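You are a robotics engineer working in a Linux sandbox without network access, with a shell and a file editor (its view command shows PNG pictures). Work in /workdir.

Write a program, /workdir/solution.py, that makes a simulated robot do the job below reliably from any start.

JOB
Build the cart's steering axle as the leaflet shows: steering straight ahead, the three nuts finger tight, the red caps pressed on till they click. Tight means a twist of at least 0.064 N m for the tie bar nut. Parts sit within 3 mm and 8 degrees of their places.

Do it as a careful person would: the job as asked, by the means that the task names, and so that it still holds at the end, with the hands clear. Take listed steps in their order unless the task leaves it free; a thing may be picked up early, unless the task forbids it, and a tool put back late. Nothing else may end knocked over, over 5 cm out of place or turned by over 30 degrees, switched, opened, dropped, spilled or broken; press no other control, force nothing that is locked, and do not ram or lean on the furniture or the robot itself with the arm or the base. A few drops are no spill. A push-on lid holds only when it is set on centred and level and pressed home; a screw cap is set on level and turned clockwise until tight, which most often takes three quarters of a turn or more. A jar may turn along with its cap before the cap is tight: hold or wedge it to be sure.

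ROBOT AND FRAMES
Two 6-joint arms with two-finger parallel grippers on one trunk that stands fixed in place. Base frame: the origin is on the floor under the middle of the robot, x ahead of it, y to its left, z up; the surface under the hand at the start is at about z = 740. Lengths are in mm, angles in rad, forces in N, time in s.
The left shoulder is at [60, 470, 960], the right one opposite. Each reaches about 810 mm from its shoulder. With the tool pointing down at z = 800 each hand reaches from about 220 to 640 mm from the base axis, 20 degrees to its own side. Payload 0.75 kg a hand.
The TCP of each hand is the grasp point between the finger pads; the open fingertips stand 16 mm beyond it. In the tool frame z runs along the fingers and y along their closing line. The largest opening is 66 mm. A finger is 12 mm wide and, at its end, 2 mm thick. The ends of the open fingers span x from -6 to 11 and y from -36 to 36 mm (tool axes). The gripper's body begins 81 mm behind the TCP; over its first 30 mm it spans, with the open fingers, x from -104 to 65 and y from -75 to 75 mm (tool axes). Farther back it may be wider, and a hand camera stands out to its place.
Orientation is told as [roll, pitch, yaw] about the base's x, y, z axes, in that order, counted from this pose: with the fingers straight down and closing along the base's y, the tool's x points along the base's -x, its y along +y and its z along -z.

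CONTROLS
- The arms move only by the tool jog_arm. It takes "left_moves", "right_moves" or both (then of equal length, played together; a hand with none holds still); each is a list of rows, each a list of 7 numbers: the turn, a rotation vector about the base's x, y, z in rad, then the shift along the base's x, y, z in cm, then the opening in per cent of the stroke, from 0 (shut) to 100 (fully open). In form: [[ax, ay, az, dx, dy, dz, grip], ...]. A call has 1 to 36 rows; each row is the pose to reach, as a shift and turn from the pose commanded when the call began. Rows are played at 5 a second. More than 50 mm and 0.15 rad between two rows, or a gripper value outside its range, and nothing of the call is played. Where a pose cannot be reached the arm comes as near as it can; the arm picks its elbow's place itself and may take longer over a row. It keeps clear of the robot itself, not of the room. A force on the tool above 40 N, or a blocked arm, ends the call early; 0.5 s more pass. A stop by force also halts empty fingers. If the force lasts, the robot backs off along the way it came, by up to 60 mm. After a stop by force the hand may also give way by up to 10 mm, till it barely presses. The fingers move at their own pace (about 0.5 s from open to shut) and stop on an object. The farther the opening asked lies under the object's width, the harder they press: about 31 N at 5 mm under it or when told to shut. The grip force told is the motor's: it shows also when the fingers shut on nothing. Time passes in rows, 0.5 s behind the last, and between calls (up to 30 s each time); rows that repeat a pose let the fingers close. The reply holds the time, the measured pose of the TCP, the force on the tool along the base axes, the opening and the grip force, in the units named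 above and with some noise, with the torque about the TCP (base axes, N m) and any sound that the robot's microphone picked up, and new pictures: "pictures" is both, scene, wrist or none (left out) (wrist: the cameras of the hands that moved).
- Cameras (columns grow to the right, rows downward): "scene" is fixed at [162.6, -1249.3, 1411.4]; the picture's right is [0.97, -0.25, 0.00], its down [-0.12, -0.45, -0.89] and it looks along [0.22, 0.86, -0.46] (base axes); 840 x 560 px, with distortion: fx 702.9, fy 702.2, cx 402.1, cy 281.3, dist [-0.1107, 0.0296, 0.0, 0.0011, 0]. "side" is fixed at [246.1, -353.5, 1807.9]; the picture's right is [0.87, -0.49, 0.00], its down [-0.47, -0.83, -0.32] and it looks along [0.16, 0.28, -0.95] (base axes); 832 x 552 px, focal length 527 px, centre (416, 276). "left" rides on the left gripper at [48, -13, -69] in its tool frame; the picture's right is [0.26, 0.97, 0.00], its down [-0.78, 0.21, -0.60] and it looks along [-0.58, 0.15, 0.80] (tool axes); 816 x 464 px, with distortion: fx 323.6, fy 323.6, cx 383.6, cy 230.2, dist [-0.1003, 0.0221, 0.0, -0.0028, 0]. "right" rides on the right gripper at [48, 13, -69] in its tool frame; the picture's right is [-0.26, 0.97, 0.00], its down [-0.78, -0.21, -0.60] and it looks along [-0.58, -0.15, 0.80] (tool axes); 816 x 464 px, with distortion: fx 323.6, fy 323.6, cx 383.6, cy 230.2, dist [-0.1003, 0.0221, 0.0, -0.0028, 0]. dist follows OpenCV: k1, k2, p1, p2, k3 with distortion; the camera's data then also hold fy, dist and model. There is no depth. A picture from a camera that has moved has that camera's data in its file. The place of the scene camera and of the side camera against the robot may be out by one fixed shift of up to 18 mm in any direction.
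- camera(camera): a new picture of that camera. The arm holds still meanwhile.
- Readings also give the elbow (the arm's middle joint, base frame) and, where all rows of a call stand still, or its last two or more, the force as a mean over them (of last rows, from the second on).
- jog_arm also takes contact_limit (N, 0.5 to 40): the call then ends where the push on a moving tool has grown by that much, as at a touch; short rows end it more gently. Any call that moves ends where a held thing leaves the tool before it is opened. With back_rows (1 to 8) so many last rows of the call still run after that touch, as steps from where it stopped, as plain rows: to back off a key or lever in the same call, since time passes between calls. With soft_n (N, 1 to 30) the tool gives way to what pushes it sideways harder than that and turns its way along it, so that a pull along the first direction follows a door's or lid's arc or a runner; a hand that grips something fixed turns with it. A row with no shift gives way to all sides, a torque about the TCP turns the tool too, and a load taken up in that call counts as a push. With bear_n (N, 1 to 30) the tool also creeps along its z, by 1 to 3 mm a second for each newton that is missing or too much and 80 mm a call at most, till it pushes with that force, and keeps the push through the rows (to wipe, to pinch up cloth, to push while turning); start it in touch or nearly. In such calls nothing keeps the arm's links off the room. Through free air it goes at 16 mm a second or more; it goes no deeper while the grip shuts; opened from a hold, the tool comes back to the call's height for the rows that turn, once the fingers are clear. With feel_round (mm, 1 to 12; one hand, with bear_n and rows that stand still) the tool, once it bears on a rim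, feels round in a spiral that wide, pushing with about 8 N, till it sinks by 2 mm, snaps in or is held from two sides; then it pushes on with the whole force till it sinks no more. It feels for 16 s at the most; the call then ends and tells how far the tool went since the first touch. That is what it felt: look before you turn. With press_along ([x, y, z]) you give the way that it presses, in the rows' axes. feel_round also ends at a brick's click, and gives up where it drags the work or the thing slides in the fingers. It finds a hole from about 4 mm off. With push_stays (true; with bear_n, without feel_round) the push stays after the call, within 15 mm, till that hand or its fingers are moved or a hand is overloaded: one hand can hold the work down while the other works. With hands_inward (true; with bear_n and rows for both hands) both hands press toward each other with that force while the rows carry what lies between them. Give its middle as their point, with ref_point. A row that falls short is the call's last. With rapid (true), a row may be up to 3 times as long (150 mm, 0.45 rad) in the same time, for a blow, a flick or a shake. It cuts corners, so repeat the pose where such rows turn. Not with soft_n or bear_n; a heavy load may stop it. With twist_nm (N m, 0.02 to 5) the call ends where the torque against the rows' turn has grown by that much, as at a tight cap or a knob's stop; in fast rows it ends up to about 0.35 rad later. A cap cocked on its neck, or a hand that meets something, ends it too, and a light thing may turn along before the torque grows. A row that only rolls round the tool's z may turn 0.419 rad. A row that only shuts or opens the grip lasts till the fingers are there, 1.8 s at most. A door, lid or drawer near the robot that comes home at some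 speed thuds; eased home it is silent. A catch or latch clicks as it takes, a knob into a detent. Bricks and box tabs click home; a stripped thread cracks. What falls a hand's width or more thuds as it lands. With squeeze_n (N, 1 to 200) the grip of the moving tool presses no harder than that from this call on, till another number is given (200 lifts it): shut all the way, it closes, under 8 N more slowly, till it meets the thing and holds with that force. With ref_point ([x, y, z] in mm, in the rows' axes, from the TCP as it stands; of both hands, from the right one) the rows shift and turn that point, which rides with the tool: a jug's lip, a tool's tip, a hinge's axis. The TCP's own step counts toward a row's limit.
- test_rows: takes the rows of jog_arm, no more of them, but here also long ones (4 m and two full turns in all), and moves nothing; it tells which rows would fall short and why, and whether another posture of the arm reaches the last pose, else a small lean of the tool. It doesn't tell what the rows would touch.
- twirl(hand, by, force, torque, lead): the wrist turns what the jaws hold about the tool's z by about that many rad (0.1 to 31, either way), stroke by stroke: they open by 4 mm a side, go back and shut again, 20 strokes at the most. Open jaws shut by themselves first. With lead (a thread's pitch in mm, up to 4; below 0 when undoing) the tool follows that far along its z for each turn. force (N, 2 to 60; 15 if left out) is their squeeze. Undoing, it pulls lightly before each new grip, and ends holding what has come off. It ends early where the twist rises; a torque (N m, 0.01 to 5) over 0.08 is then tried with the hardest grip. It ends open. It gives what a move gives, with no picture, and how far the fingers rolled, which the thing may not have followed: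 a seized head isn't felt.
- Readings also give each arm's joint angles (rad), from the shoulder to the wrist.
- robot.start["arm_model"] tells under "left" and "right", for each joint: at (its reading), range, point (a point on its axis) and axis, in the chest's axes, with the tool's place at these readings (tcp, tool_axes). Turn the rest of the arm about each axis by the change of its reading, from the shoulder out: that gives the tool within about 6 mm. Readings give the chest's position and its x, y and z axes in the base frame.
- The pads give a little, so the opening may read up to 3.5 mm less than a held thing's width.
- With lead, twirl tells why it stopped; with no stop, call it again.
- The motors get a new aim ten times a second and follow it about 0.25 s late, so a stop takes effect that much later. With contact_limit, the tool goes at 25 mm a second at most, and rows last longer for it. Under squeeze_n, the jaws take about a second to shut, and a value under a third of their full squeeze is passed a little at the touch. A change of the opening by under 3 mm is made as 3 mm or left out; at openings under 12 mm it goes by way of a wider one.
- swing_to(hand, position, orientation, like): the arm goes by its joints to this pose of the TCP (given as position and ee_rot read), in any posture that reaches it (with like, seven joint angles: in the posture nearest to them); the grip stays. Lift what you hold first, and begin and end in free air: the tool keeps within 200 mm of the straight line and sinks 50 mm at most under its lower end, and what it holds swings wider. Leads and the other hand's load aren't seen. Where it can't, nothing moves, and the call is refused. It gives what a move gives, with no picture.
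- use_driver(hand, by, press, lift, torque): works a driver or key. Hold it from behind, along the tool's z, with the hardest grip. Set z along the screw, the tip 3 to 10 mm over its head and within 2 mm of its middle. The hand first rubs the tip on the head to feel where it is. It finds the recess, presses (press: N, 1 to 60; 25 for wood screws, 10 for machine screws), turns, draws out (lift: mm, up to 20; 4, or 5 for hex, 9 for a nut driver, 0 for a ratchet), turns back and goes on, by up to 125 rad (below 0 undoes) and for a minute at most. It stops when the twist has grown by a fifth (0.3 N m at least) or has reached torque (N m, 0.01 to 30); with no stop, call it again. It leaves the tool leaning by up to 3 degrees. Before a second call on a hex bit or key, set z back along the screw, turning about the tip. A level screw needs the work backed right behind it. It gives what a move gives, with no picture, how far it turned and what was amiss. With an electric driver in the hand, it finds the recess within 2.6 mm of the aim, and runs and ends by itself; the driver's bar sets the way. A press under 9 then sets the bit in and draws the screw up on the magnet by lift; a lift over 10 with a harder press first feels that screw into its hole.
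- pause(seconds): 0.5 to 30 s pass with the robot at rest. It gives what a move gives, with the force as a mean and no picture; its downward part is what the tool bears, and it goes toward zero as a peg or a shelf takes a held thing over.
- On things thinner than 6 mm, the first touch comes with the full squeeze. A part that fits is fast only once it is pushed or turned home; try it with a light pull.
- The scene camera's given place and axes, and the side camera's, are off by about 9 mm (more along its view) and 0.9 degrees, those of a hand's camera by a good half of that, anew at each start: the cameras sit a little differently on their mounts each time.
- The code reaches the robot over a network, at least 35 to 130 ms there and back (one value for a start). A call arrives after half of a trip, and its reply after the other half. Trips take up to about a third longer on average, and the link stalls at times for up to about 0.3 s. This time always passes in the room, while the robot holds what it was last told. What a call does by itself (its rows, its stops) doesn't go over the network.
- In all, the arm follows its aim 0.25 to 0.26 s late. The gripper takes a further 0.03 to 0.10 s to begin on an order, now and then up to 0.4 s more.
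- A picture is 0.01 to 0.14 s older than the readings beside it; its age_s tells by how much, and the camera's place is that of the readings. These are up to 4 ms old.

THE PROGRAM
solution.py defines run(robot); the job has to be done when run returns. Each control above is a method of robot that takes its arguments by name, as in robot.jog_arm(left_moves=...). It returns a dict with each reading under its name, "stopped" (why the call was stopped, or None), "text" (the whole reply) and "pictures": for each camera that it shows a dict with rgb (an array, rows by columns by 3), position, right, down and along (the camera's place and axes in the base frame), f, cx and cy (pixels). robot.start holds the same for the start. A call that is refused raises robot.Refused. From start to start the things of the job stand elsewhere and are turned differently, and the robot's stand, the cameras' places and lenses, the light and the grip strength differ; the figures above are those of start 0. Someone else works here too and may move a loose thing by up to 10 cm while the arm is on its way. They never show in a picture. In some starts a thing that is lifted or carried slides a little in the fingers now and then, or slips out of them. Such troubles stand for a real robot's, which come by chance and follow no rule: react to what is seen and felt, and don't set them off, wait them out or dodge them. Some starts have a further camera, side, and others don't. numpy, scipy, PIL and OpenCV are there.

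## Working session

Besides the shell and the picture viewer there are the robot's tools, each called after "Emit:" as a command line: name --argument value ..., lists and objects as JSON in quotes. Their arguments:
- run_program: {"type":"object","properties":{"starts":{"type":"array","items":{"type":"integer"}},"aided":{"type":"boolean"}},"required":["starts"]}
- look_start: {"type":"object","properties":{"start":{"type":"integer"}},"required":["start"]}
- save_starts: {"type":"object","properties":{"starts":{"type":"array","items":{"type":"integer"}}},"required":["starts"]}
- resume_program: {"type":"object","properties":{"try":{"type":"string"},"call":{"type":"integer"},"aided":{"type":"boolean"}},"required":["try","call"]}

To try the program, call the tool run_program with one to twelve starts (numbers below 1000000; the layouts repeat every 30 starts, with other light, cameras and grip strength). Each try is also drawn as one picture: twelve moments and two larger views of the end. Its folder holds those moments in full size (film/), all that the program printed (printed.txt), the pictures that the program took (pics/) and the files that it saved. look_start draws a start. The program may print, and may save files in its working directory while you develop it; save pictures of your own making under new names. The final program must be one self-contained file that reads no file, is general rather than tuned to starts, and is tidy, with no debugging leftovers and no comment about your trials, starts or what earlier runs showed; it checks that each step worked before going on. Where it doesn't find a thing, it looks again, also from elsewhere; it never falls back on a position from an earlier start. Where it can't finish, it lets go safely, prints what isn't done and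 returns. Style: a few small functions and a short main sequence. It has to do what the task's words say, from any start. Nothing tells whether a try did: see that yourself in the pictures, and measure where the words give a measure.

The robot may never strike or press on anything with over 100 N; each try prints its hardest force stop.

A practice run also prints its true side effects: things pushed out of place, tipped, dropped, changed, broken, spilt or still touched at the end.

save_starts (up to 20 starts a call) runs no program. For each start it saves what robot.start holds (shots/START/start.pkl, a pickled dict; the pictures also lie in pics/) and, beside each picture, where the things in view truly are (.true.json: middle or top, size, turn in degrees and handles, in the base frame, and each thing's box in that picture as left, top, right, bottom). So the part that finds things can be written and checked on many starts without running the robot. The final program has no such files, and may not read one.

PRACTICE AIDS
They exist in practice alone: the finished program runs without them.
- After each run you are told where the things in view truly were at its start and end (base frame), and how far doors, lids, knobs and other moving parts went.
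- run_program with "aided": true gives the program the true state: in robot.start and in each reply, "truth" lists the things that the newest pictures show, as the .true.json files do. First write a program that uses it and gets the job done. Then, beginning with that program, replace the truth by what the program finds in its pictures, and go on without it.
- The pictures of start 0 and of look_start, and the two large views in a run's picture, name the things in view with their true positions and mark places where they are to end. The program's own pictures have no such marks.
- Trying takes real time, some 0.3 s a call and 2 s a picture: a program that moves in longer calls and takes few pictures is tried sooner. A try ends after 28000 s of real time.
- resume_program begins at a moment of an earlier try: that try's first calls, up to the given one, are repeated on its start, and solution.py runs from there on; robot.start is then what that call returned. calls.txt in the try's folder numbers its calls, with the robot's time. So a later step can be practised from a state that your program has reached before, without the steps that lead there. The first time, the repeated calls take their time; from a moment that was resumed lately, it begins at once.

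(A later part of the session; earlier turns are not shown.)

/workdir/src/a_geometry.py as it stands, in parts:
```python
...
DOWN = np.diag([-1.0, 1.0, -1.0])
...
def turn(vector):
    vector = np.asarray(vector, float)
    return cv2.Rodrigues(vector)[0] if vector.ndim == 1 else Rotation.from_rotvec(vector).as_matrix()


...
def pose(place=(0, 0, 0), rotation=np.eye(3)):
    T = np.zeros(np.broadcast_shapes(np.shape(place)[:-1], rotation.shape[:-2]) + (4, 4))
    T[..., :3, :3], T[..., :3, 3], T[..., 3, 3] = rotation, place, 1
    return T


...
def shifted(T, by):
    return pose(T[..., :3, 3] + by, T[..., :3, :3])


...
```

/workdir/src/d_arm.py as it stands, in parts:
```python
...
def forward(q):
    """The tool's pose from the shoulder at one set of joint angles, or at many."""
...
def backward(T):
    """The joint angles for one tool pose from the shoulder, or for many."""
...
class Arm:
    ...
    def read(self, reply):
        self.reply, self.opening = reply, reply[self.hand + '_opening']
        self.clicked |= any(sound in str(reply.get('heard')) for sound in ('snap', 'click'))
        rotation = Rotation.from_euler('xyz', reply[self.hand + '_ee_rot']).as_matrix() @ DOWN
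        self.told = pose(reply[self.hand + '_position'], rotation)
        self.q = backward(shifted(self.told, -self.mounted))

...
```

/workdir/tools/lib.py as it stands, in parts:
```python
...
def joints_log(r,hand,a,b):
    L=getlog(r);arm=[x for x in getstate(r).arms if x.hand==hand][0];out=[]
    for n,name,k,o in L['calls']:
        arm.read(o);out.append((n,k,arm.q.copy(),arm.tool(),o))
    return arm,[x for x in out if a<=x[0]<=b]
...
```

```bash
cd /workdir; sed -e 's/; the commanded pose is now the measured one \[\]//' -e "s/'ar nut', //g" -e 's/\.0\([],]\)/\1/g' runs/023_start0/printed.txt | cut -c1-200 | head -230
```

```text
[500 918s] roll ok [0.09, 0, 0]
[501 919s] roll ok [0.12, 0, 0]
[502 920s] roll ok [0.15, 0, 0]
[503 921s] roll ok [0.19, 0, 0]
[504 922s] roll ok [0, 0, 0.15]
[505 923s] roll ok [0, 0, 0.19]
[505 923s] MARK nut
[508 934s] examine nut 0.8 [ -17.23 -492.62   -7.92] moved [ 0.45 -0.43  0.31] tilt 0
[508 934s] plan right 0.3 True [  79.96 -137.33   60.  ] tilt 0
[511 939s] at grasp [ 0.78 -0.74  0.87 -0.02 -0.33  0.05]
[512 940s] gripped [ 1.2  -0.69  0.38 -0.12 -0.51 -0.05] 12.2 of 13.0
[513 942s] in hand 0.31 12.2 [1.12 0.11 0.29] [-0.01  0.01 -0.06]
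[515 946s] in hand 0.55 12.2 [-1.37  0.11  0.22] [-0.01 -0.17  0.01]
[515 946s] track right knuckle 0.52 [-0.36  0.77 -0.32] 0.9
[519 951s] lined up [0. 0.] [ 0.75 -1.31  5.34 -0.03 -0.17  0.06]
[520 952s] threading [ 0.17  0.99  1.01  0.46 -0.49  0.05] rise 3.0 [1.9, 0.6, 1.2]
[522 955s] pull 9 [-0.95 -0.47  3.25] [2.1, 0.7, -8] 12.2
[526 960s] track right knuckle 0.5 [-0.52  0.4  -0.45] 7.5
[526 960s] MARK tighten
[526 960s] tighten right lean 0
[528 968s] track right knuckle 0.44 [-0.64  0.39  0.27] 7.7
[532 974s] nut taken [-0.5   0.11 -1.16  0.14  0.15  0.49] opening 13.7 height 7.3
[533 977s] stroke False 4.63 True 13.7 [1.5, 0.7, 0.1] [0.04, -0.02, 0.02] [([507, -179, 816], 48, 0)]
[535 982s] track right knuckle 0.36 [-1.09 -1.27  0.1 ] 8.7
[539 987s] nut taken [-2.3  -0.86 -2.55 -0.39  0.46  0.05] opening 13.7 height 6.4
[540 990s] stroke False 5.21 True 12.0 [0.9, 0.8, -3.6] [-0.02, -0.08, 0.04] [([507, -177, 817], 128, 1)]
[542 996s] track right knuckle 0.51 [-0.92  0.03 -0.22] 9.2
[545 1000s] nut taken [ 0.12  0.06 -0.47  0.08 -0.02  0.07] opening 12.2 height 5.3
[546 1003s] stroke False 5.22 True 12.2 [2.3, 0.4, 6.1] [-0.16, 0.15, 0.05] [([507, -182, 813], -172, 1)]
[548 1008s] track right knuckle 0.34 [-0.5  -0.88  0.38] 9.7
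[551 1012s] nut taken [ 1.18 -0.5   0.23 -0.06 -0.33  0.08] opening 12.2 height 4.3
[552 1016s] stroke False 5.22 True 12.2 [-3.9, -0.9, 0.1] [-0.04, 0.03, 0.03] [([507, -177, 813], -112, 1)]
[554 1021s] track right knuckle 0.41 [-1.41 -1.03  0.08] 10.8
[556 1024s] nut taken [ 1.    0.16  0.53  0.35 -0.32 -0.3 ] opening 12.2 height 3.3
[557 1027s] stroke False 5.22 True 12.2 [-0.5, -0.7, 5.8] [-0.06, 0.17, 0.03] [([507, -177, 811], -52, 1)]
[559 1032s] track right knuckle 0.39 [-1.11 -0.82  0.25] 10.4
[562 1036s] nut taken [ 0.61 -1.2  -1.33 -0.08  0.23 -0.3 ] opening 12.2 height 2.2
[563 1040s] stroke False 5.21 True 12.2 [-0.7, -1.6, 8.4] [-0.08, 0.17, 0.04] [([507, -180, 810], 8, 1)]
[565 1045s] track right knuckle 0.39 [-0.77 -0.61  0.01] 8.0
[569 1050s] nut taken [ 1.53  0.85  0.77  0.04 -0.2  -0.13] opening 12.2 height 1.2
[570 1056s] CALL jog_arm stopped in row 28 (right hand): the torque grew by the amount asked
[571 1057s] stroke False 4.26 False 12.2 [2.7, 2, 0.3] [-0.05, 0.09, 0.03] [([507, -183, 810], 124, 1)]
[573 1062s] track right knuckle 0.39 [-0.96 -1.17  0.02] 7.2
[576 1066s] nut taken [-0.92 -0.93 -0.67  0.03  0.16  0.25] opening 12.2 height 0.3
[577 1067s] CALL jog_arm stopped in row 3 (right hand): the torque grew by the amount asked
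[578 1068s] stroke True 0.03 False 12.2 [0.2, 0, 2.8] [-0.02, 0.09, 0.04] [([507, -183, 809], 124, 1)]
[580 1071s] track right knuckle 0.53 [-0.62 -0.07 -0.04] 5.5
[581 1074s] track yoke 0.64 [-0.24  0.34  0.36] 5.7
[585 1082s] at grasp [-0.9  -0.21 -1.78 -0.41  0.21  0.08]
[587 1085s] gripped [-0.31  1.21  0.12 -0.24  0.09 -0.01] 32.6 of 32.0
[588 1086s] track yoke 0.55 [-0.74  0.11  0.18] -0.3
[588 1086s] steer -0.0 [-3.7, -3.5, 1.4] 32.6
[589 1088s] track yoke 0.61 [-0.06  0.02  0.58] -6.7
[589 1088s] steer -5.8 [-3.4, -3.2, 1.2] 32.6
[590 1089s] track yoke 0.64 [-0.51  0.06  0.66] -11.1
[590 1089s] steer -10.5 [-2, -1.5, 0.2] 32.6
[593 1093s] MARK nut
[595 1102s] examine nut 0.81 [   6.06 -322.27    4.04] moved [0.4  0.08 0.11] tilt 0
[595 1102s] plan right 6.2 True [ 78.5  -15.44  60.  ] tilt 7
[598 1107s] at grasp [ 1.4  -0.36  1.87  0.11 -0.57  0.12]
[600 1110s] gripped [-0.91 -0.73 -0.22  0.15 -0.52 -0.04] 12.1 of 13.0
[601 1111s] in hand 0.66 12.1 [0.61 0.04 0.31] [ 0.   -0.07 -0.02]
[603 1116s] in hand 0.54 12.1 [-1.02 -0.08 -0.2 ] [-0.   -0.07  0.12]
[603 1116s] track yoke 0.68 [-0.58  0.54 -0.41] -11.4
[607 1120s] lined up [0. 0.] [ 0.63 -0.64  6.39 -0.13  0.39 -0.14]
[608 1121s] threading [ 3.15  1.77  6.79  0.33 -0.55 -0.05] rise 3.0 [1.3, 1.3, 1.6]
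[610 1125s] pull 9 [-1.45  1.91  7.92] [5.5, 4.8, -0.7] 12.0
[611 1126s] pull 14 [-1.41  0.09  9.7 ] [0.2, 0.3, -2] 12.0
[615 1131s] track yoke 0.56 [-0.43  0.37 -0.11] -6.2
[615 1131s] MARK tighten
[615 1131s] tighten right lean 8
[617 1139s] track yoke 0.42 [-0.75 -0.74 -0.25] -6.0
[620 1143s] nut taken [-1.12 -0.25 -1.19 -0.21  0.42 -0.05] opening 7.2 height 7.3
[622 1146s] track yoke 0.52 [-0.74  0.19 -0.11] -5.4
[623 1149s] track yoke 0.54 [-0.2   0.53  0.04] -5.7
[626 1154s] nut taken [ 0.55  0.9  -0.3  -0.06 -0.09  0.08] opening 7.2 height 7.3
[628 1156s] track yoke 0.51 [-0.43  0.17 -0.1 ] -5.5
[629 1159s] track yoke 0.48 [-0.46 -0.02 -0.15] -5.5
[633 1165s] nut taken [ 2.2   2.74  6.7   0.97 -1.1   0.18] opening 0.0 height 7.3
[635 1167s] track yoke 0.46 [-0.25 -0.02 -0.17] -5.2
[636 1170s] track yoke 0.46 [-0.29  0.25 -0.05] -4.4
[640 1176s] nut taken [ 0.76 -1.15 -1.58  0.   -0.31  0.15] opening 7.5 height 7.3
[642 1179s] track yoke 0.58 [-0.6   0.25  0.06] -4.3
Trying again, as the nut is not on its stud.
[642 1179s] MARK nut
[650 1206s] examine nut 0.76 [  16.92 -505.09   -8.17] moved [-0.73 -1.23  0.08] tilt 0
[650 1206s] plan right 6.7 True [79.77 -6.03 60.  ] tilt 8
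[653 1210s] at grasp [ 1.24  1.2   1.76  0.19  0.17 -0.14]
[656 1214s] gripped [0.23 0.97 0.65 0.29 0.48 0.13] 12.1 of 13.0
[657 1216s] in hand 0.4 12.1 [0.71 0.01 0.01] [-0.    0.12 -0.02]
[659 1221s] in hand 0.4 12.1 [ 0.55 -0.21 -0.22] [-0.02 -0.19  0.04]
[659 1221s] track yoke 0.61 [-0.22  0.42 -0.24] -4.5
[663 1226s] lined up [0. 0.] [-1.08  0.63  3.31  0.14  0.11  0.19]
[664 1227s] threading [ 1.28 -0.39  3.1  -0.01 -0.34 -0.2 ] rise 3.0 [1.1, -0.1, 0.5]
[665 1228s] CALL jog_arm stopped in row 2 (right hand): the torque grew by the amount asked
[667 1230s] pull 9 [ 0.73 -2.13  9.39] [0.8, 0, -2.3] 12.2
[668 1231s] pull 14 [ 1.34 -1.8  15.82] [2.6, 1.7, -1.3] 12.2
[670 1234s] in hand 0.46 12.2 [ 1.06 -0.21 -0.14] [-0.01 -0.15  0.06]
[670 1234s] track yoke 0.62 [-0.36  0.35 -0.15] -5.0
[673 1237s] lined up [-0.75  0.25] [-0.61  0.59  6.11 -0.19  0.18  0.05]
[674 1238s] threading [ 0.84  2.06  0.52  0.58 -0.42  0.08] rise 3.0 [3.4, 3.1, 7.2]
[675 1239s] CALL jog_arm stopped in row 2 (right hand): the torque grew by the amount asked
[677 1241s] pull 9 [-0.16 -0.53  2.96] [1.6, 1.3, -1.3] 12.2
[681 1246s] track yoke 0.5 [-0.43  0.06 -0.13] -2.7
[681 1246s] MARK tighten
[681 1246s] tighten right lean 9
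[684 1255s] track yoke 0.61 [-0.87 -0.39 -0.34] -0.8
[688 1260s] nut taken [ 0.63  1.66  3.85  0.2  -0.07  0.14] opening 0.0 height 7.3
[690 1264s] track yoke 0.43 [-1.3  -0.06 -0.27] 0.9
[691 1266s] track yoke 0.49 [-1.45  0.32  0.  ] 2.6
[695 1272s] nut taken [ 1.58  0.4   0.97  0.3  -0.45 -0.11] opening 7.0 height 7.3
[697 1274s] track yoke 0.54 [-0.59  0.13  0.23] 4.4
[698 1277s] track yoke 0.58 [-0.53  0.16 -0.09] 5.2
[702 1287s] nut taken [ 0.39 -1.7  -3.2  -0.38  0.04  0.  ] opening 12.3 height 7.3
[703 1292s] stroke False 4.57 True 7.5 [1.5, 1.9, 6] [-0.08, 0.28, 0.1] [([508, -185, 809], 123, 1)]
[705 1295s] track yoke 0.49 [-0.71  0.63  0.77] 3.2
[706 1298s] track yoke 0.38 [-1.29 -1.31 -0.16] 3.7
[709 1303s] nut taken [ 0.56  0.03  0.67  0.19 -0.25 -0.03] opening 7.0 height 6.4
[711 1306s] track yoke 0.43 [-0.89  0.28 -0.18] 3.9
[712 1309s] track yoke 0.46 [-0.76  0.3  -0.1 ] 3.9
[716 1314s] nut taken [-0.72 -1.47 -1.7  -0.58  0.3   0.58] opening 7.2 height 6.4
[718 1317s] track yoke 0.42 [-0.9   0.34 -0.05] 1.8
[719 1320s] track yoke 0.45 [-0.7   0.4  -0.26] 1.2
[723 1326s] nut taken [ 3.    1.99  6.29  0.73 -0.58  0.02] opening 6.9 height 6.4
[725 1328s] track yoke 0.44 [-0.75  0.19  0.31] 3.6
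[726 1331s] track yoke 0.48 [-0.76  0.43  0.68] 3.6
[730 1337s] nut taken [ 0.62 -1.16 -2.2  -0.23 -0.14  0.28] opening 7.2 height 6.4
[732 1340s] track yoke 0.44 [-0.64  0.3   0.09] 3.1
Trying again, as the nut is not on its stud.
[733 1343s] track yoke 0.69 [-0.63  0.18 -0.13] 2.7
[737 1352s] at grasp [-0.49 -0.09 -0.02 -0.01  0.11  0.12]
[738 1353s] gripped [-0.7  -0.28 -1.68 -0.01 -0.12  0.03] 32.6 of 32.0
[739 1354s] track yoke 0.64 [-0.69  0.03  0.42] -2.1
[739 1354s] steer -3.0 [-2.8, -2.7, 2.7] 32.6
[740 1356s] track yoke 0.57 [-0.26  0.02  0.51] -7.2
[740 1356s] steer -8.8 [-3.5, -4.1, 2.4] 32.6
[741 1357s] track yoke 0.59 [-0.42 -0.12  0.33] -11.5
[741 1357s] steer -13.0 [-3.7, -5.8, 2.6] 32.6
[744 1362s] MARK nut
[748 1380s] examine nut 0.89 [153.91 -53.64   3.92] moved [-1.11  0.32 -0.08] tilt 180
[748 1380s] plan right 30.7 False [-102.25  -37.75    8.42] tilt 30
[752 1385s] at grasp [ 0.59  0.84  1.25  0.21 -0.09 -0.15]
[754 1388s] gripped [ 2.76 -1.17  0.87  0.16 -0.53 -0.07] 12.1 of 13.0
[755 1390s] in hand 0.42 12.1 [-0.11  0.17  0.29] [0.02 0.23 0.22]
[758 1397s] set down [ 1.26  1.26  3.11  0.23 -0.64  0.36]
[761 1402s] examine nut 0.8 [-99.94 -41.59   6.59] moved [-2.54 -1.29 -3.97] tilt 90
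[761 1402s] MARK nut
[763 1411s] examine nut 0.78 [-99.82 -41.19   6.4 ] moved [ 0.12  0.4  -0.19] tilt 90
[763 1411s] plan right 19.4 False [-71.21 -40.79  -0.54] tilt 45
[766 1415s] at grasp [ 0.73  0.35  0.44  0.07 -0.2  -0.15]
[767 1417s] gripped [ 0.84  0.54  0.34  0.02 -0.13 -0.18] 13.8 of 14.6
[768 1419s] in hand 0.34 13.8 [-0.65 -0.06 -0.12] [-0.01  0.33  0.11]
[771 1425s] set down [-0.1  -0.45 -0.01 -0.02  0.22 -0.18]
[774 1429s] examine nut 0.92 [-70.85 -39.76   3.94] moved [ 1.87  0.08 -1.61] tilt 0
[774 1429s] MARK nut
[776 1436s] examine nut 0.88 [-71.21 -39.06   4.14] moved [-0.35  0.69  0.21] tilt 0
[776 1436s] plan right 6.1 True [ 78.39 -15.99  59.09] tilt 8
[779 1441s] at grasp [ 0.39  0.87  1.25  0.19 -0.13 -0.04]
[780 1442s] gripped [ 0.08  0.86  0.74  0.23 -0.09  0.08] 12.2 of 13.0
[781 1444s] in hand 0.51 12.2 [0.74 0.06 0.28] [ 0.    0.06 -0.06]
[783 1448s] in hand 0.53 12.2 [-0.7   0.13  0.31] [-0.01  0.05 -0.06]
[783 1448s] track yoke 0.67 [-0.83  0.35 -0.1 ] -11.5
[787 1452s] lined up [0. 0.] [ 0.34 -0.4   7.   -0.09 -0.25 -0.11]
[788 1454s] threading [0.63 1.66 0.51 0.19 0.18 0.08] rise 3.0 [-5.4, -4.3, 2.9]
[790 1457s] pull 9 [-1.19 -2.46  3.55] [-0.5, -0.7, -10.3] 12.2
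[794 1462s] track yoke 0.57 [-0.58  0.26 -0.15] -6.0
[794 1462s] MARK tighten
[794 1462s] tighten right lean 8
[796 1470s] track yoke 0.47 [-1.11 -0.89 -0.04] -5.3
[800 1476s] nut taken [-0.25 -0.23  1.1  -0.35  0.51 -0.18] opening 14.3 height 6.4
[801 1479s] stroke False 4.6 True 14.2 [4.5, 4.2, -0.1] [-0.07, 0.15, -0.01] [([507, -201, 809], 111, 1), ([507, -61, 815], -13, 1)]
[803 1484s] track yoke 0.36 [-1.   -0.46 -0.17] -7.2
[807 1489s] nut taken [-1.09  0.16  1.66  0.14 -0.09  0.1 ] opening 14.0 height 5.5
[808 1493s] stroke False 5.23 True 12.3 [2.3, 1, 0.1] [-0.08, 0.16, -0.01] [([506, -205, 809], 108, 1), ([506, -63, 814], 16, 1)]
[810 1498s] track yoke 0.26 [-1.27 -0.71 -0.09] -8.5
[813 1502s] nut taken [-0.06 -0.79 -1.76 -0.04 -0.09 -0.2 ] opening 12.3 height 4.4
[814 1506s] stroke False 5.21 True 12.3 [-2.9, -2.8, 2.5] [-0.12, 0.13, 0.06] [([506, -204, 809], 109, 1), ([506, -65, 813], 77, 1)]
[816 1512s] track yoke 0.05 [ 0.68  0.31 -0.1 ] -8.7
[820 1517s] nut taken [-2.94  3.41  0.61  0.02  0.12  0.31] opening 0.0 height 3.4
[822 1520s] track yoke 0.48 [-0.31  0.4  -0.3 ] 14.7
[823 1522s] track yoke 0.49 [-0.13  0.38 -0.19] 14.6
[827 1528s] nut taken [ 1.95 -0.6   2.77  1.22 -1.63  0.04] opening 12.3 height 3.4
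[828 1532s] stroke False 5.19 True 12.6 [2.5, 3.1, 3.8] [-0.17, 0.23, 0.07] [([506, -171, 809], 132, 1), ([506, -33, 812], 78, 0)]
[830 1537s] track yoke 0.46 [-0.5  -1.57  0.31] 14.1
[833 1541s] nut taken [-0.18  1.22  2.18  0.63 -0.52 -0.06] opening 12.3 height 2.4
[834 1545s] stroke False 5.19 True 12.6 [4.2, 3.7, 5.9] [-0.08, 0.19, 0.02] [([506, -170, 809], 134, 1), ([506, -31, 811], 138, 1)]
[836 1550s] track yoke 0.48 [-0.29 -0.37 -0.17] 14.5
[840 1559s] nut taken [ 1.    1.77  0.1   0.96 -1.05  0.13] opening 15.0 height 1.3
[841 1569s] stroke False 5.19 True 12.3 [-2.3, -3.4, 2] [0.02, 0.01, -0.03] [([506, -169, 809], 134, 1), ([506, -30, 810], -162, 0)]
[843 1574s] track yoke 0.5 [ 0.06 -0.08 -0.11] 14.2
[847 1580s] nut taken [ 1.41  0.92  0.54  0.97 -1.02  0.09] opening 12.2 height 0.3
[848 1584s] CALL jog_arm stopped in row 14 (right hand): the torque grew by the amount asked
[849 1584s] stroke False 2.02 False 12.6 [-5.2, -3.8, 4.1] [-0.02, 0.13, 0.06] [([506, -171, 809], 133, 1), ([506, -30, 809], 84, 1)]
[851 1588s] track yoke 0.45 [ 0.21 -0.43 -0.65] 13.6
[855 1594s] nut taken [ 1.11  0.8   1.25  0.83 -0.82  0.6 ] opening 12.5 height 0.0
[856 1597s] CALL jog_arm stopped in row 9 (right hand): the held thing left the tool
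[857 1598s] stroke True 0.68 False 0.0 [0.6, -1, 1.7] [0.03, -0.11, -0.01] [([507, -175, 809], 130, 1), ([506, -33, 809], 83, 1)]
[859 1601s] track yoke 0.61 [-0.59  0.4  -0.07] 11.9
[860 1604s] track yoke 0.56 [-1.46 -0.42 -0.27] 11.3
[864 1610s] nut taken [ 0.96 -0.19  0.61  0.63 -0.29 -0.24] opening 13.8 height 0.0
[865 1611s] CALL jog_arm stopped in row 4 (right hand): the torque grew by the amount asked
[866 1612s] stroke False 0.3 False 12.7 [4.8, 4.8, 7.3] [-0.27, 0.28, 0.02] [([507, -172, 809], 132, 1), ([506, -33, 809], 83, 1)]
[868 1616s] track yoke 0.5 [-0.72 -0.36  0.31] 11.8
[871 1620s] nut taken [ 0.33  0.87 -0.1   0.25 -0.44  0.75] opening 12.5 height 0.0
[872 1621s] CALL jog_arm stopped in row 3 (right hand): the torque grew by the amount asked
[873 1622s] stroke True 0.02 False 12.3 [-4.6, -4.6, -1.8] [-0.06, -0.11, 0.03] [([507, -174, 809], 131, 1), ([507, -35, 810], 81, 1)]
[875 1625s] track yoke 0.52 [-0.89 -0.75 -0.12] 10.8
[875 1625s] MARK nut
Trying again, as no hand can take the nut.
[875 1625s] MARK nut
Trying again, as no hand can take the nut.
[875 1625s] MARK nut
Trying again, as no hand can take the nut.
[875 1625s] MARK nut
Trying again, as no hand can take the nut.
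[875 1625s] MARK nut
Trying again, as no hand can take the nut.
[875 1625s] MARK nut
Trying again, as no hand can take the nut.
[875 1625s] MARK nut
Trying again, as no hand can take the nut.
[875 1625s] MARK nut
Trying again, as no hand can take the nut.
Stopped, as no hand can take the nut. Not done: the nuts, the drawbar pin, steering straight ahead.
[878 1641s] MARK end
real s 1718 cpu s 54
```

```bash
cd /workdir; cat > /tmp/j2.py <<'E'
exec(open('/workdir/tools/lib.py').read())
r,hand=sys.argv[1],sys.argv[2];R=[tuple(map(int,x.split('-'))) for x in sys.argv[3:]]
arm,J=joints_log(r,hand,0,1e9)
cmd=None;q0=None;t0=0
for n,k,q,T,o in J:
    if k.get('hand')==hand and 'position' in k:
        cmd=shifted(pose(k['position'],Rotation.from_euler('xyz',k['orientation']).as_matrix()@DOWN),-arm.mounted)
        if any(a<=n<=b for a,b in R): print(n,'swing',' '*60,'dq',((q-q0)*1e3).round(),'q-cmd',((q-backward(cmd))*1e3).round(),'dp',T[:3,3]-T0[:3,3])
    if hand+'_moves' in k and cmd is None: cmd=forward(q)
    elif hand+'_moves' in k:
        r_=k[hand+'_moves'][-1];new=pose(cmd[:3,3]+np.array(r_[3:6])*10,turn(r_[:3])@cmd[:3,:3]);dc=backward(new)-backward(cmd);cmd=new
        if o['stopped']: cmd=forward(q)
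        if any(a<=n<=b for a,b in R): print(n,len(k[hand+'_moves']),'g',round(r_[6]),'dcmd',(dc*1e3).round(),'dq',((q-q0)*1e3).round(),'q-cmd',((q-backward(cmd))*1e3).round(),'dp',T[:3,3]-T0[:3,3],'z',T[2,3].round(1),'bend',q[2].round(2),o[hand+'_force'],o[hand+'_torque'][2],*[x[:3] for x in k if 'moves' not in x])
    q0,T0,t0=q,T,o['time_s']
E
python3 /tmp/j2.py 023_start0 right 602-611 627-634 660-678 719-723 812-821| sed -e 's/  */ /g' -e 's/\. / /g' -e 's/\.\]/]/g' | cut -c1-220
```

```text
602 14 g 0 dcmd [ 434 648 -1315 153 676 -892] dq [ 438 627 -1311 159 690 -900] q-cmd [ 3 5 20 -4 7 4] dp [ 66.93 307.6 38.69] z 97.6 bend 0.53 [-4.5, -3.5, -0.2] 0.01
603 3 g 0 dcmd [ -8 7 29 -9 -41 9] dq [ -9 2 30 -2 -57 1] q-cmd [ 2 1 21 3 -10 -4] dp [ 7.06 -2.01 -9.74] z 87.9 bend 0.56 [1.1, 1.0, 1.2] 0.02 pic
604 2 g 0 dcmd [ 9 2 9 -4 -2 3] dq [ 6 8 -1 -5 3 7] q-cmd [-1 6 11 2 -4 -0] dp [-2.89 1.29 -4.27] z 83.6 bend 0.56 [-1.0, 0.3, 1.1] 0.02
605 2 g 0 dcmd [-1 0 0 -0 8 -5] dq [ 0 4 2 -1 14 -8] q-cmd [ 0 10 12 1 2 -3] dp [-2.74 -2.57 -3.52] z 80.1 bend 0.56 [-5.0, -3.5, -0.6] -0.01
606 2 g 0 dcmd [ -3 -27 -9 7 -14 6] dq [ -3 -2 -5 5 -21 3] q-cmd [ 0 34 17 -2 -5 -5] dp [5 2.89 3.3 ] z 83.4 bend 0.55 [6.2, 5.0, -1.2] 0.0
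607 2 g 0 dcmd [ 4 -0 1 -3 16 0] dq [-0 2 -5 0 18 1] q-cmd [-4 36 12 2 -4 -5] dp [-1.94 -1.65 0.08] z 83.5 bend 0.55 [0.6, 0.5, -1.8] 0.04
608 2 g 0 dcmd [ 2 12 38 -4 -43 -4] dq [ 2 -2 4 -5 -20 0] q-cmd [ -4 22 -22 1 20 -0] dp [2.23 2.28 0.36] z 83.8 bend 0.55 [1.3, 1.3, 1.6] 0.01
609 8 g 0 dcmd [ 0 1 2 0 -3 2882] dq [ -4 -5 26 -4 -23 2880] q-cmd [-8 16 3 -3 -1 -3] dp [ 2.63 -3.07 -4.6 ] z 79.2 bend 0.58 [-0.7, -1.0, 2.2] -0.03 twi
610 2 g 0 dcmd [ -4 -29 -26 -7 25 3] dq [ 5 -8 -11 -3 18 4] q-cmd [ 1 37 18 2 -8 -2] dp [-1.45 1.91 7.92] z 87.1 bend 0.57 [5.5, 4.8, -0.7] 0.01
611 2 g 0 dcmd [-3 -4 -8 4 13 -2] dq [-3 -4 1 1 7 -1] q-cmd [ 1 37 27 -1 -14 -0] dp [ 0.04 -1.82 1.78] z 88.9 bend 0.57 [0.2, 0.3, -2.0] 0.0
627 4 g 45 dcmd [0 0 0 0 0 0] dq [-2 2 -3 7 2 2] q-cmd [-1 15 -7 0 8 -1] dp [-0.21 0.07 -0.46] z 72.5 bend 0.53 [-0.2, 0.2, 1.2] -0.03
628 3 g 45 dcmd [ -0 -37 -33 6 37 6] dq [ -1 1 -46 6 49 4] q-cmd [ -2 53 -20 -0 20 -3] dp [ 0.49 0.95 12.83] z 85.3 bend 0.49 [0.0, -0.6, -1.8] 0.0 pic
629 9 g 45 dcmd [ 0 -4 -19 -0 23 1] dq [ 0 -14 2 -0 8 -0] q-cmd [-1 42 2 0 5 -4] dp [-0.36 -0.09 7.92] z 93.2 bend 0.49 [1.5, 1.9, -1.0] -0.04 pic
630 4 g 45 dcmd [ 3 19 95 -14 -90 7] dq [ 1 -6 98 -13 -93 5] q-cmd [-3 17 4 1 2 -6] dp [ -2.25 -4.32 -25.26] z 68.0 bend 0.59 [-0.2, -0.3, 3.4] -0.02
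631 2 g 45 dcmd [ 0 -27 -12 4 -6 3] dq [-0 -1 -1 2 -9 6] q-cmd [-3 43 15 -1 -0 -3] dp [1.55 1.53 1.4 ] z 69.4 bend 0.59 [1.5, 0.7, -1.4] 0.02
632 2 g 45 dcmd [ 1 -2 -2 -0 5 -4] dq [ -0 -3 -21 -0 16 -6] q-cmd [-4 43 -4 -1 11 -5] dp [1.93 1.62 8.21] z 77.6 bend 0.56 [-0.7, -0.4, -0.7] -0.01
633 4 g 0 dcmd [0 0 0 0 0 0] dq [ 2 -2 3 1 -8 1] q-cmd [-3 40 -2 -1 3 -4] dp [0.06 1.62 0.61] z 78.2 bend 0.57 [6.0, 5.2, 0.1] 0.01
634 4 g 45 dcmd [0 0 0 0 0 0] dq [ 0 -0 -1 -1 1 1] q-cmd [-3 40 -2 -2 3 -3] dp [ 0.2 -0.09 0.41] z 78.6 bend 0.57 [2.1, 3.2, -0.3] -0.01
660 2 g 0 dcmd [ 6 -19 4 4 -8 -7] dq [ 0 -2 3 5 -4 -15] q-cmd [-1 33 13 -6 1 -0] dp [-0.53 1.2 0.37] z 83.6 bend 0.53 [3.5, 2.3, -0.2] -0.01
661 2 g 0 dcmd [ 1 12 0 1 -3 9] dq [ 2 1 -3 0 -6 10] q-cmd [-0 22 10 -6 -2 1] dp [0.56 1.92 0.21] z 83.8 bend 0.52 [4.0, 2.5, 0.1] 0.0
662 2 g 0 dcmd [ 0 11 0 -3 9 -3] dq [ 0 1 -1 4 8 -4] q-cmd [-1 11 8 1 -3 -1] dp [-1.68 -0.44 -0.45] z 83.3 bend 0.52 [-1.5, -1.8, -0.2] -0.03
663 2 g 0 dcmd [-1 3 0 -4 -7 4] dq [ 1 -2 15 -1 -16 -1] q-cmd [ 1 7 23 4 -12 -5] dp [-0.34 0.22 -3.28] z 80.1 bend 0.54 [3.3, 2.9, 4.1] 0.0
664 2 g 0 dcmd [ -2 9 4 -3 -12 3] dq [-1 1 -1 -8 -4 7] q-cmd [ 2 -1 18 -0 -4 -1] dp [ 2.2 -0.96 -0.22] z 79.8 bend 0.54 [1.1, -0.1, 0.5] -0.01
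665 2 g 0 dcmd [ 0 1 2 0 -3 -277] dq [ 1 2 4 -1 -8 -209] q-cmd [ 0 0 -0 0 0 0] dp [-0.25 0.77 -2.47] z 77.4 bend 0.54 [3.7, 4.0, 1.4] 0.01 twi
666 swing dq [-1 1 -4 2 6 3] q-cmd [ 1 8 19 7 -6 1] dp [-0.09 -0.42 0.27]
667 2 g 0 dcmd [ -1 -31 -29 2 33 6] dq [ -3 -2 -29 -3 40 3] q-cmd [-1 37 19 1 1 -2] dp [ 0.73 -2.13 9.39] z 87.0 bend 0.51 [0.8, 0.0, -2.3] 0.0
668 2 g 0 dcmd [ 1 -4 2 4 8 -1] dq [ -0 -11 1 -1 2 1] q-cmd [-2 30 17 -3 -5 0] dp [0.62 0.32 6.43] z 93.5 bend 0.51 [2.6, 1.7, -1.3] 0.0
669 3 g 0 dcmd [ -3 -10 -45 -4 51 5] dq [ 1 -0 -53 -1 59 1] q-cmd [ 1 40 9 1 4 -5] dp [ 0.03 0.39 15.98] z 109.4 bend 0.45 [1.0, -0.4, -1.6] 0.0
670 4 g 0 dcmd [ 3 18 82 8 -81 200] dq [ 0 -13 90 5 -92 199] q-cmd [-1 8 17 -3 -7 -6] dp [ -1.08 -0.03 -18.59] z 90.9 bend 0.54 [2.5, 2.5, 0.5] 0.0 pic
671 2 g 0 dcmd [ 1 13 13 4 -11 -7] dq [ 1 2 16 2 -12 1] q-cmd [-2 -3 20 -5 -8 2] dp [-1.72 -0.52 -5.82] z 85.0 bend 0.56 [0.7, 1.4, 1.8] 0.01
672 2 g 0 dcmd [ 1 3 1 -1 -2 -3] dq [ 1 11 -5 3 6 -4] q-cmd [-3 6 13 -1 -0 1] dp [-1.6 -0.24 -5.46] z 79.6 bend 0.55 [-6.0, -4.7, 1.2] 0.02
673 2 g 0 dcmd [ -1 -27 -10 2 -1 -1] dq [ 0 2 -13 -1 7 -0] q-cmd [-1 35 10 -4 8 1] dp [1.1 1.12 3.11] z 82.7 bend 0.54 [2.4, 2.4, -1.6] 0.03
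674 2 g 0 dcmd [ -1 19 37 1 -34 -1] dq [ -1 -3 27 4 -40 -4] q-cmd [-1 13 -0 -0 2 -2] dp [ 1.27 1.25 -5.68] z 77.0 bend 0.57 [3.4, 3.1, 7.2] 0.03
675 2 g 0 dcmd [ -0 1 2 0 -2 -267] dq [ 1 2 -4 4 -2 -43] q-cmd [ 0 0 -0 -0 0 0] dp [-0.13 1.83 0.28] z 77.3 bend 0.56 [-0.5, 0.2, -0.4] 0.02 twi
676 swing dq [ 1 -1 2 1 -3 -1] q-cmd [ 0 17 3 -3 6 1] dp [-0.21 0.61 0 ]
677 2 g 0 dcmd [ 1 -27 -22 -0 24 2] dq [ -1 -0 -10 2 15 2] q-cmd [-2 43 16 -0 -4 1] dp [-0.16 -0.53 2.96] z 80.2 bend 0.56 [1.6, 1.3, -1.3] -0.03
678 2 g 0 dcmd [ 1 13 24 -3 -27 -3] dq [ -0 0 -2 0 -13 -8] q-cmd [ -3 30 -10 3 10 -4] dp [2.24 1.85 0.73] z 81.0 bend 0.56 [2.0, 2.7, 1.3] -0.01
719 9 g 45 dcmd [ 0 -3 -20 -0 23 1] dq [ -0 -5 -38 1 34 -1] q-cmd [ 1 41 -8 0 14 -1] dp [ 1.76 1.81 14.31] z 93.5 bend 0.44 [0.4, 0.9, -1.6] -0.01 pic
720 4 g 45 dcmd [ -9 -11 91 7 -90 15] dq [ -9 -11 95 4 -91 14] q-cmd [ 2 41 -4 -3 12 -2] dp [ 1.13 -5.28 -21.4 ] z 72.1 bend 0.54 [7.0, 6.0, -0.7] 0.01
721 2 g 45 dcmd [ 1 25 1 -2 -2 -1] dq [ 0 -1 18 -4 -14 0] q-cmd [ 1 15 13 -4 0 -2] dp [-0.71 -1.48 -4.46] z 67.6 bend 0.56 [3.7, 2.9, 0.8] 0.03
722 2 g 45 dcmd [ 2 -25 -8 3 -2 1] dq [ -1 0 -29 4 16 -1] q-cmd [-2 41 -8 -3 18 -4] dp [2.89 2.82 8.78] z 76.4 bend 0.53 [-1.6, -1.6, -0.9] -0.02
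723 4 g 0 dcmd [0 0 0 0 0 0] dq [-0 -2 5 2 -8 -1] q-cmd [-3 38 -3 -2 10 -5] dp [0.47 0.51 0.1 ] z 76.5 bend 0.53 [6.0, 4.8, 0.7] 0.0
812 2 g 45 dcmd [-1 4 13 3 -2 2] dq [-0 8 2 2 -3 -2] q-cmd [ 2 4 10 -1 -1 -3] dp [-1.01 -0.43 -5.34] z 70.3 bend 0.63 [1.3, 0.1, 1.3] 0.0
813 4 g 0 dcmd [0 0 0 0 0 0] dq [-1 0 1 -4 -0 7] q-cmd [ 1 5 11 -5 -1 4] dp [ 0.51 -0.99 -0.47] z 69.8 bend 0.63 [-3.0, -2.5, 1.7] -0.02
814 14 g 0 dcmd [ -9 -14 31 2 -16 5227] dq [ -13 -9 21 5 -8 5208] q-cmd [ -2 10 1 -1 8 -15] dp [ 2.6 -5.97 -1.05] z 68.8 bend 0.65 [-2.9, -2.8, 2.5] 0.06 twi
815 4 g 45 dcmd [0 0 0 0 0 0] dq [-0 -1 4 -0 -8 10] q-cmd [-3 8 4 -2 -0 -5] dp [ 0.78 0.32 -0.08] z 68.7 bend 0.65 [0.5, 0.1, 0.5] 0.03
816 14 g 45 dcmd [ -0 -9 -10 -0 19 -5235] dq [ 6 3 -8 4 27 -5223] q-cmd [ 3 20 7 2 8 7] dp [-5.68 -0.27 -0.17] z 68.5 bend 0.64 [-2.1, -3.3, -0.1] 0.06 pic
817 2 g 45 dcmd [ 8 37 -60 -5 19 -4] dq [ 1 22 -47 -6 7 -7] q-cmd [-4 5 19 1 -4 4] dp [6.23 5 1.97] z 70.5 bend 0.6 [-5.2, -5.1, 1.2] -0.02
818 2 g 45 dcmd [ 5 -1 -0 -0 -3 -5] dq [ 1 1 -1 -3 -1 -5] q-cmd [-7 6 19 -1 -3 4] dp [ 0.1 0.42 -0.17] z 70.3 bend 0.6 [-1.7, -2.9, 2.0] 0.0
819 2 g 45 dcmd [ 4 -4 -0 5 3 -1] dq [ 2 1 -3 1 2 -3] q-cmd [-9 11 16 -5 -4 1] dp [-0.7 1.2 0.49] z 70.8 bend 0.59 [-1.3, -3.1, 0.6] 0.0
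820 4 g 0 dcmd [0 0 0 0 0 0] dq [ 9 -0 -1 3 2 3] q-cmd [ 0 10 15 -2 -1 5] dp [-4.22 4.19 0.37] z 71.2 bend 0.59 [0.3, -0.4, 0.1] 0.01
821 4 g 45 dcmd [0 0 0 0 0 0] dq [ 0 -1 2 -3 -2 1] q-cmd [ 0 9 18 -5 -3 6] dp [ 0.2 -0.28 0.03] z 71.2 bend 0.6 [-1.9, -1.0, 0.0] -0.02
```

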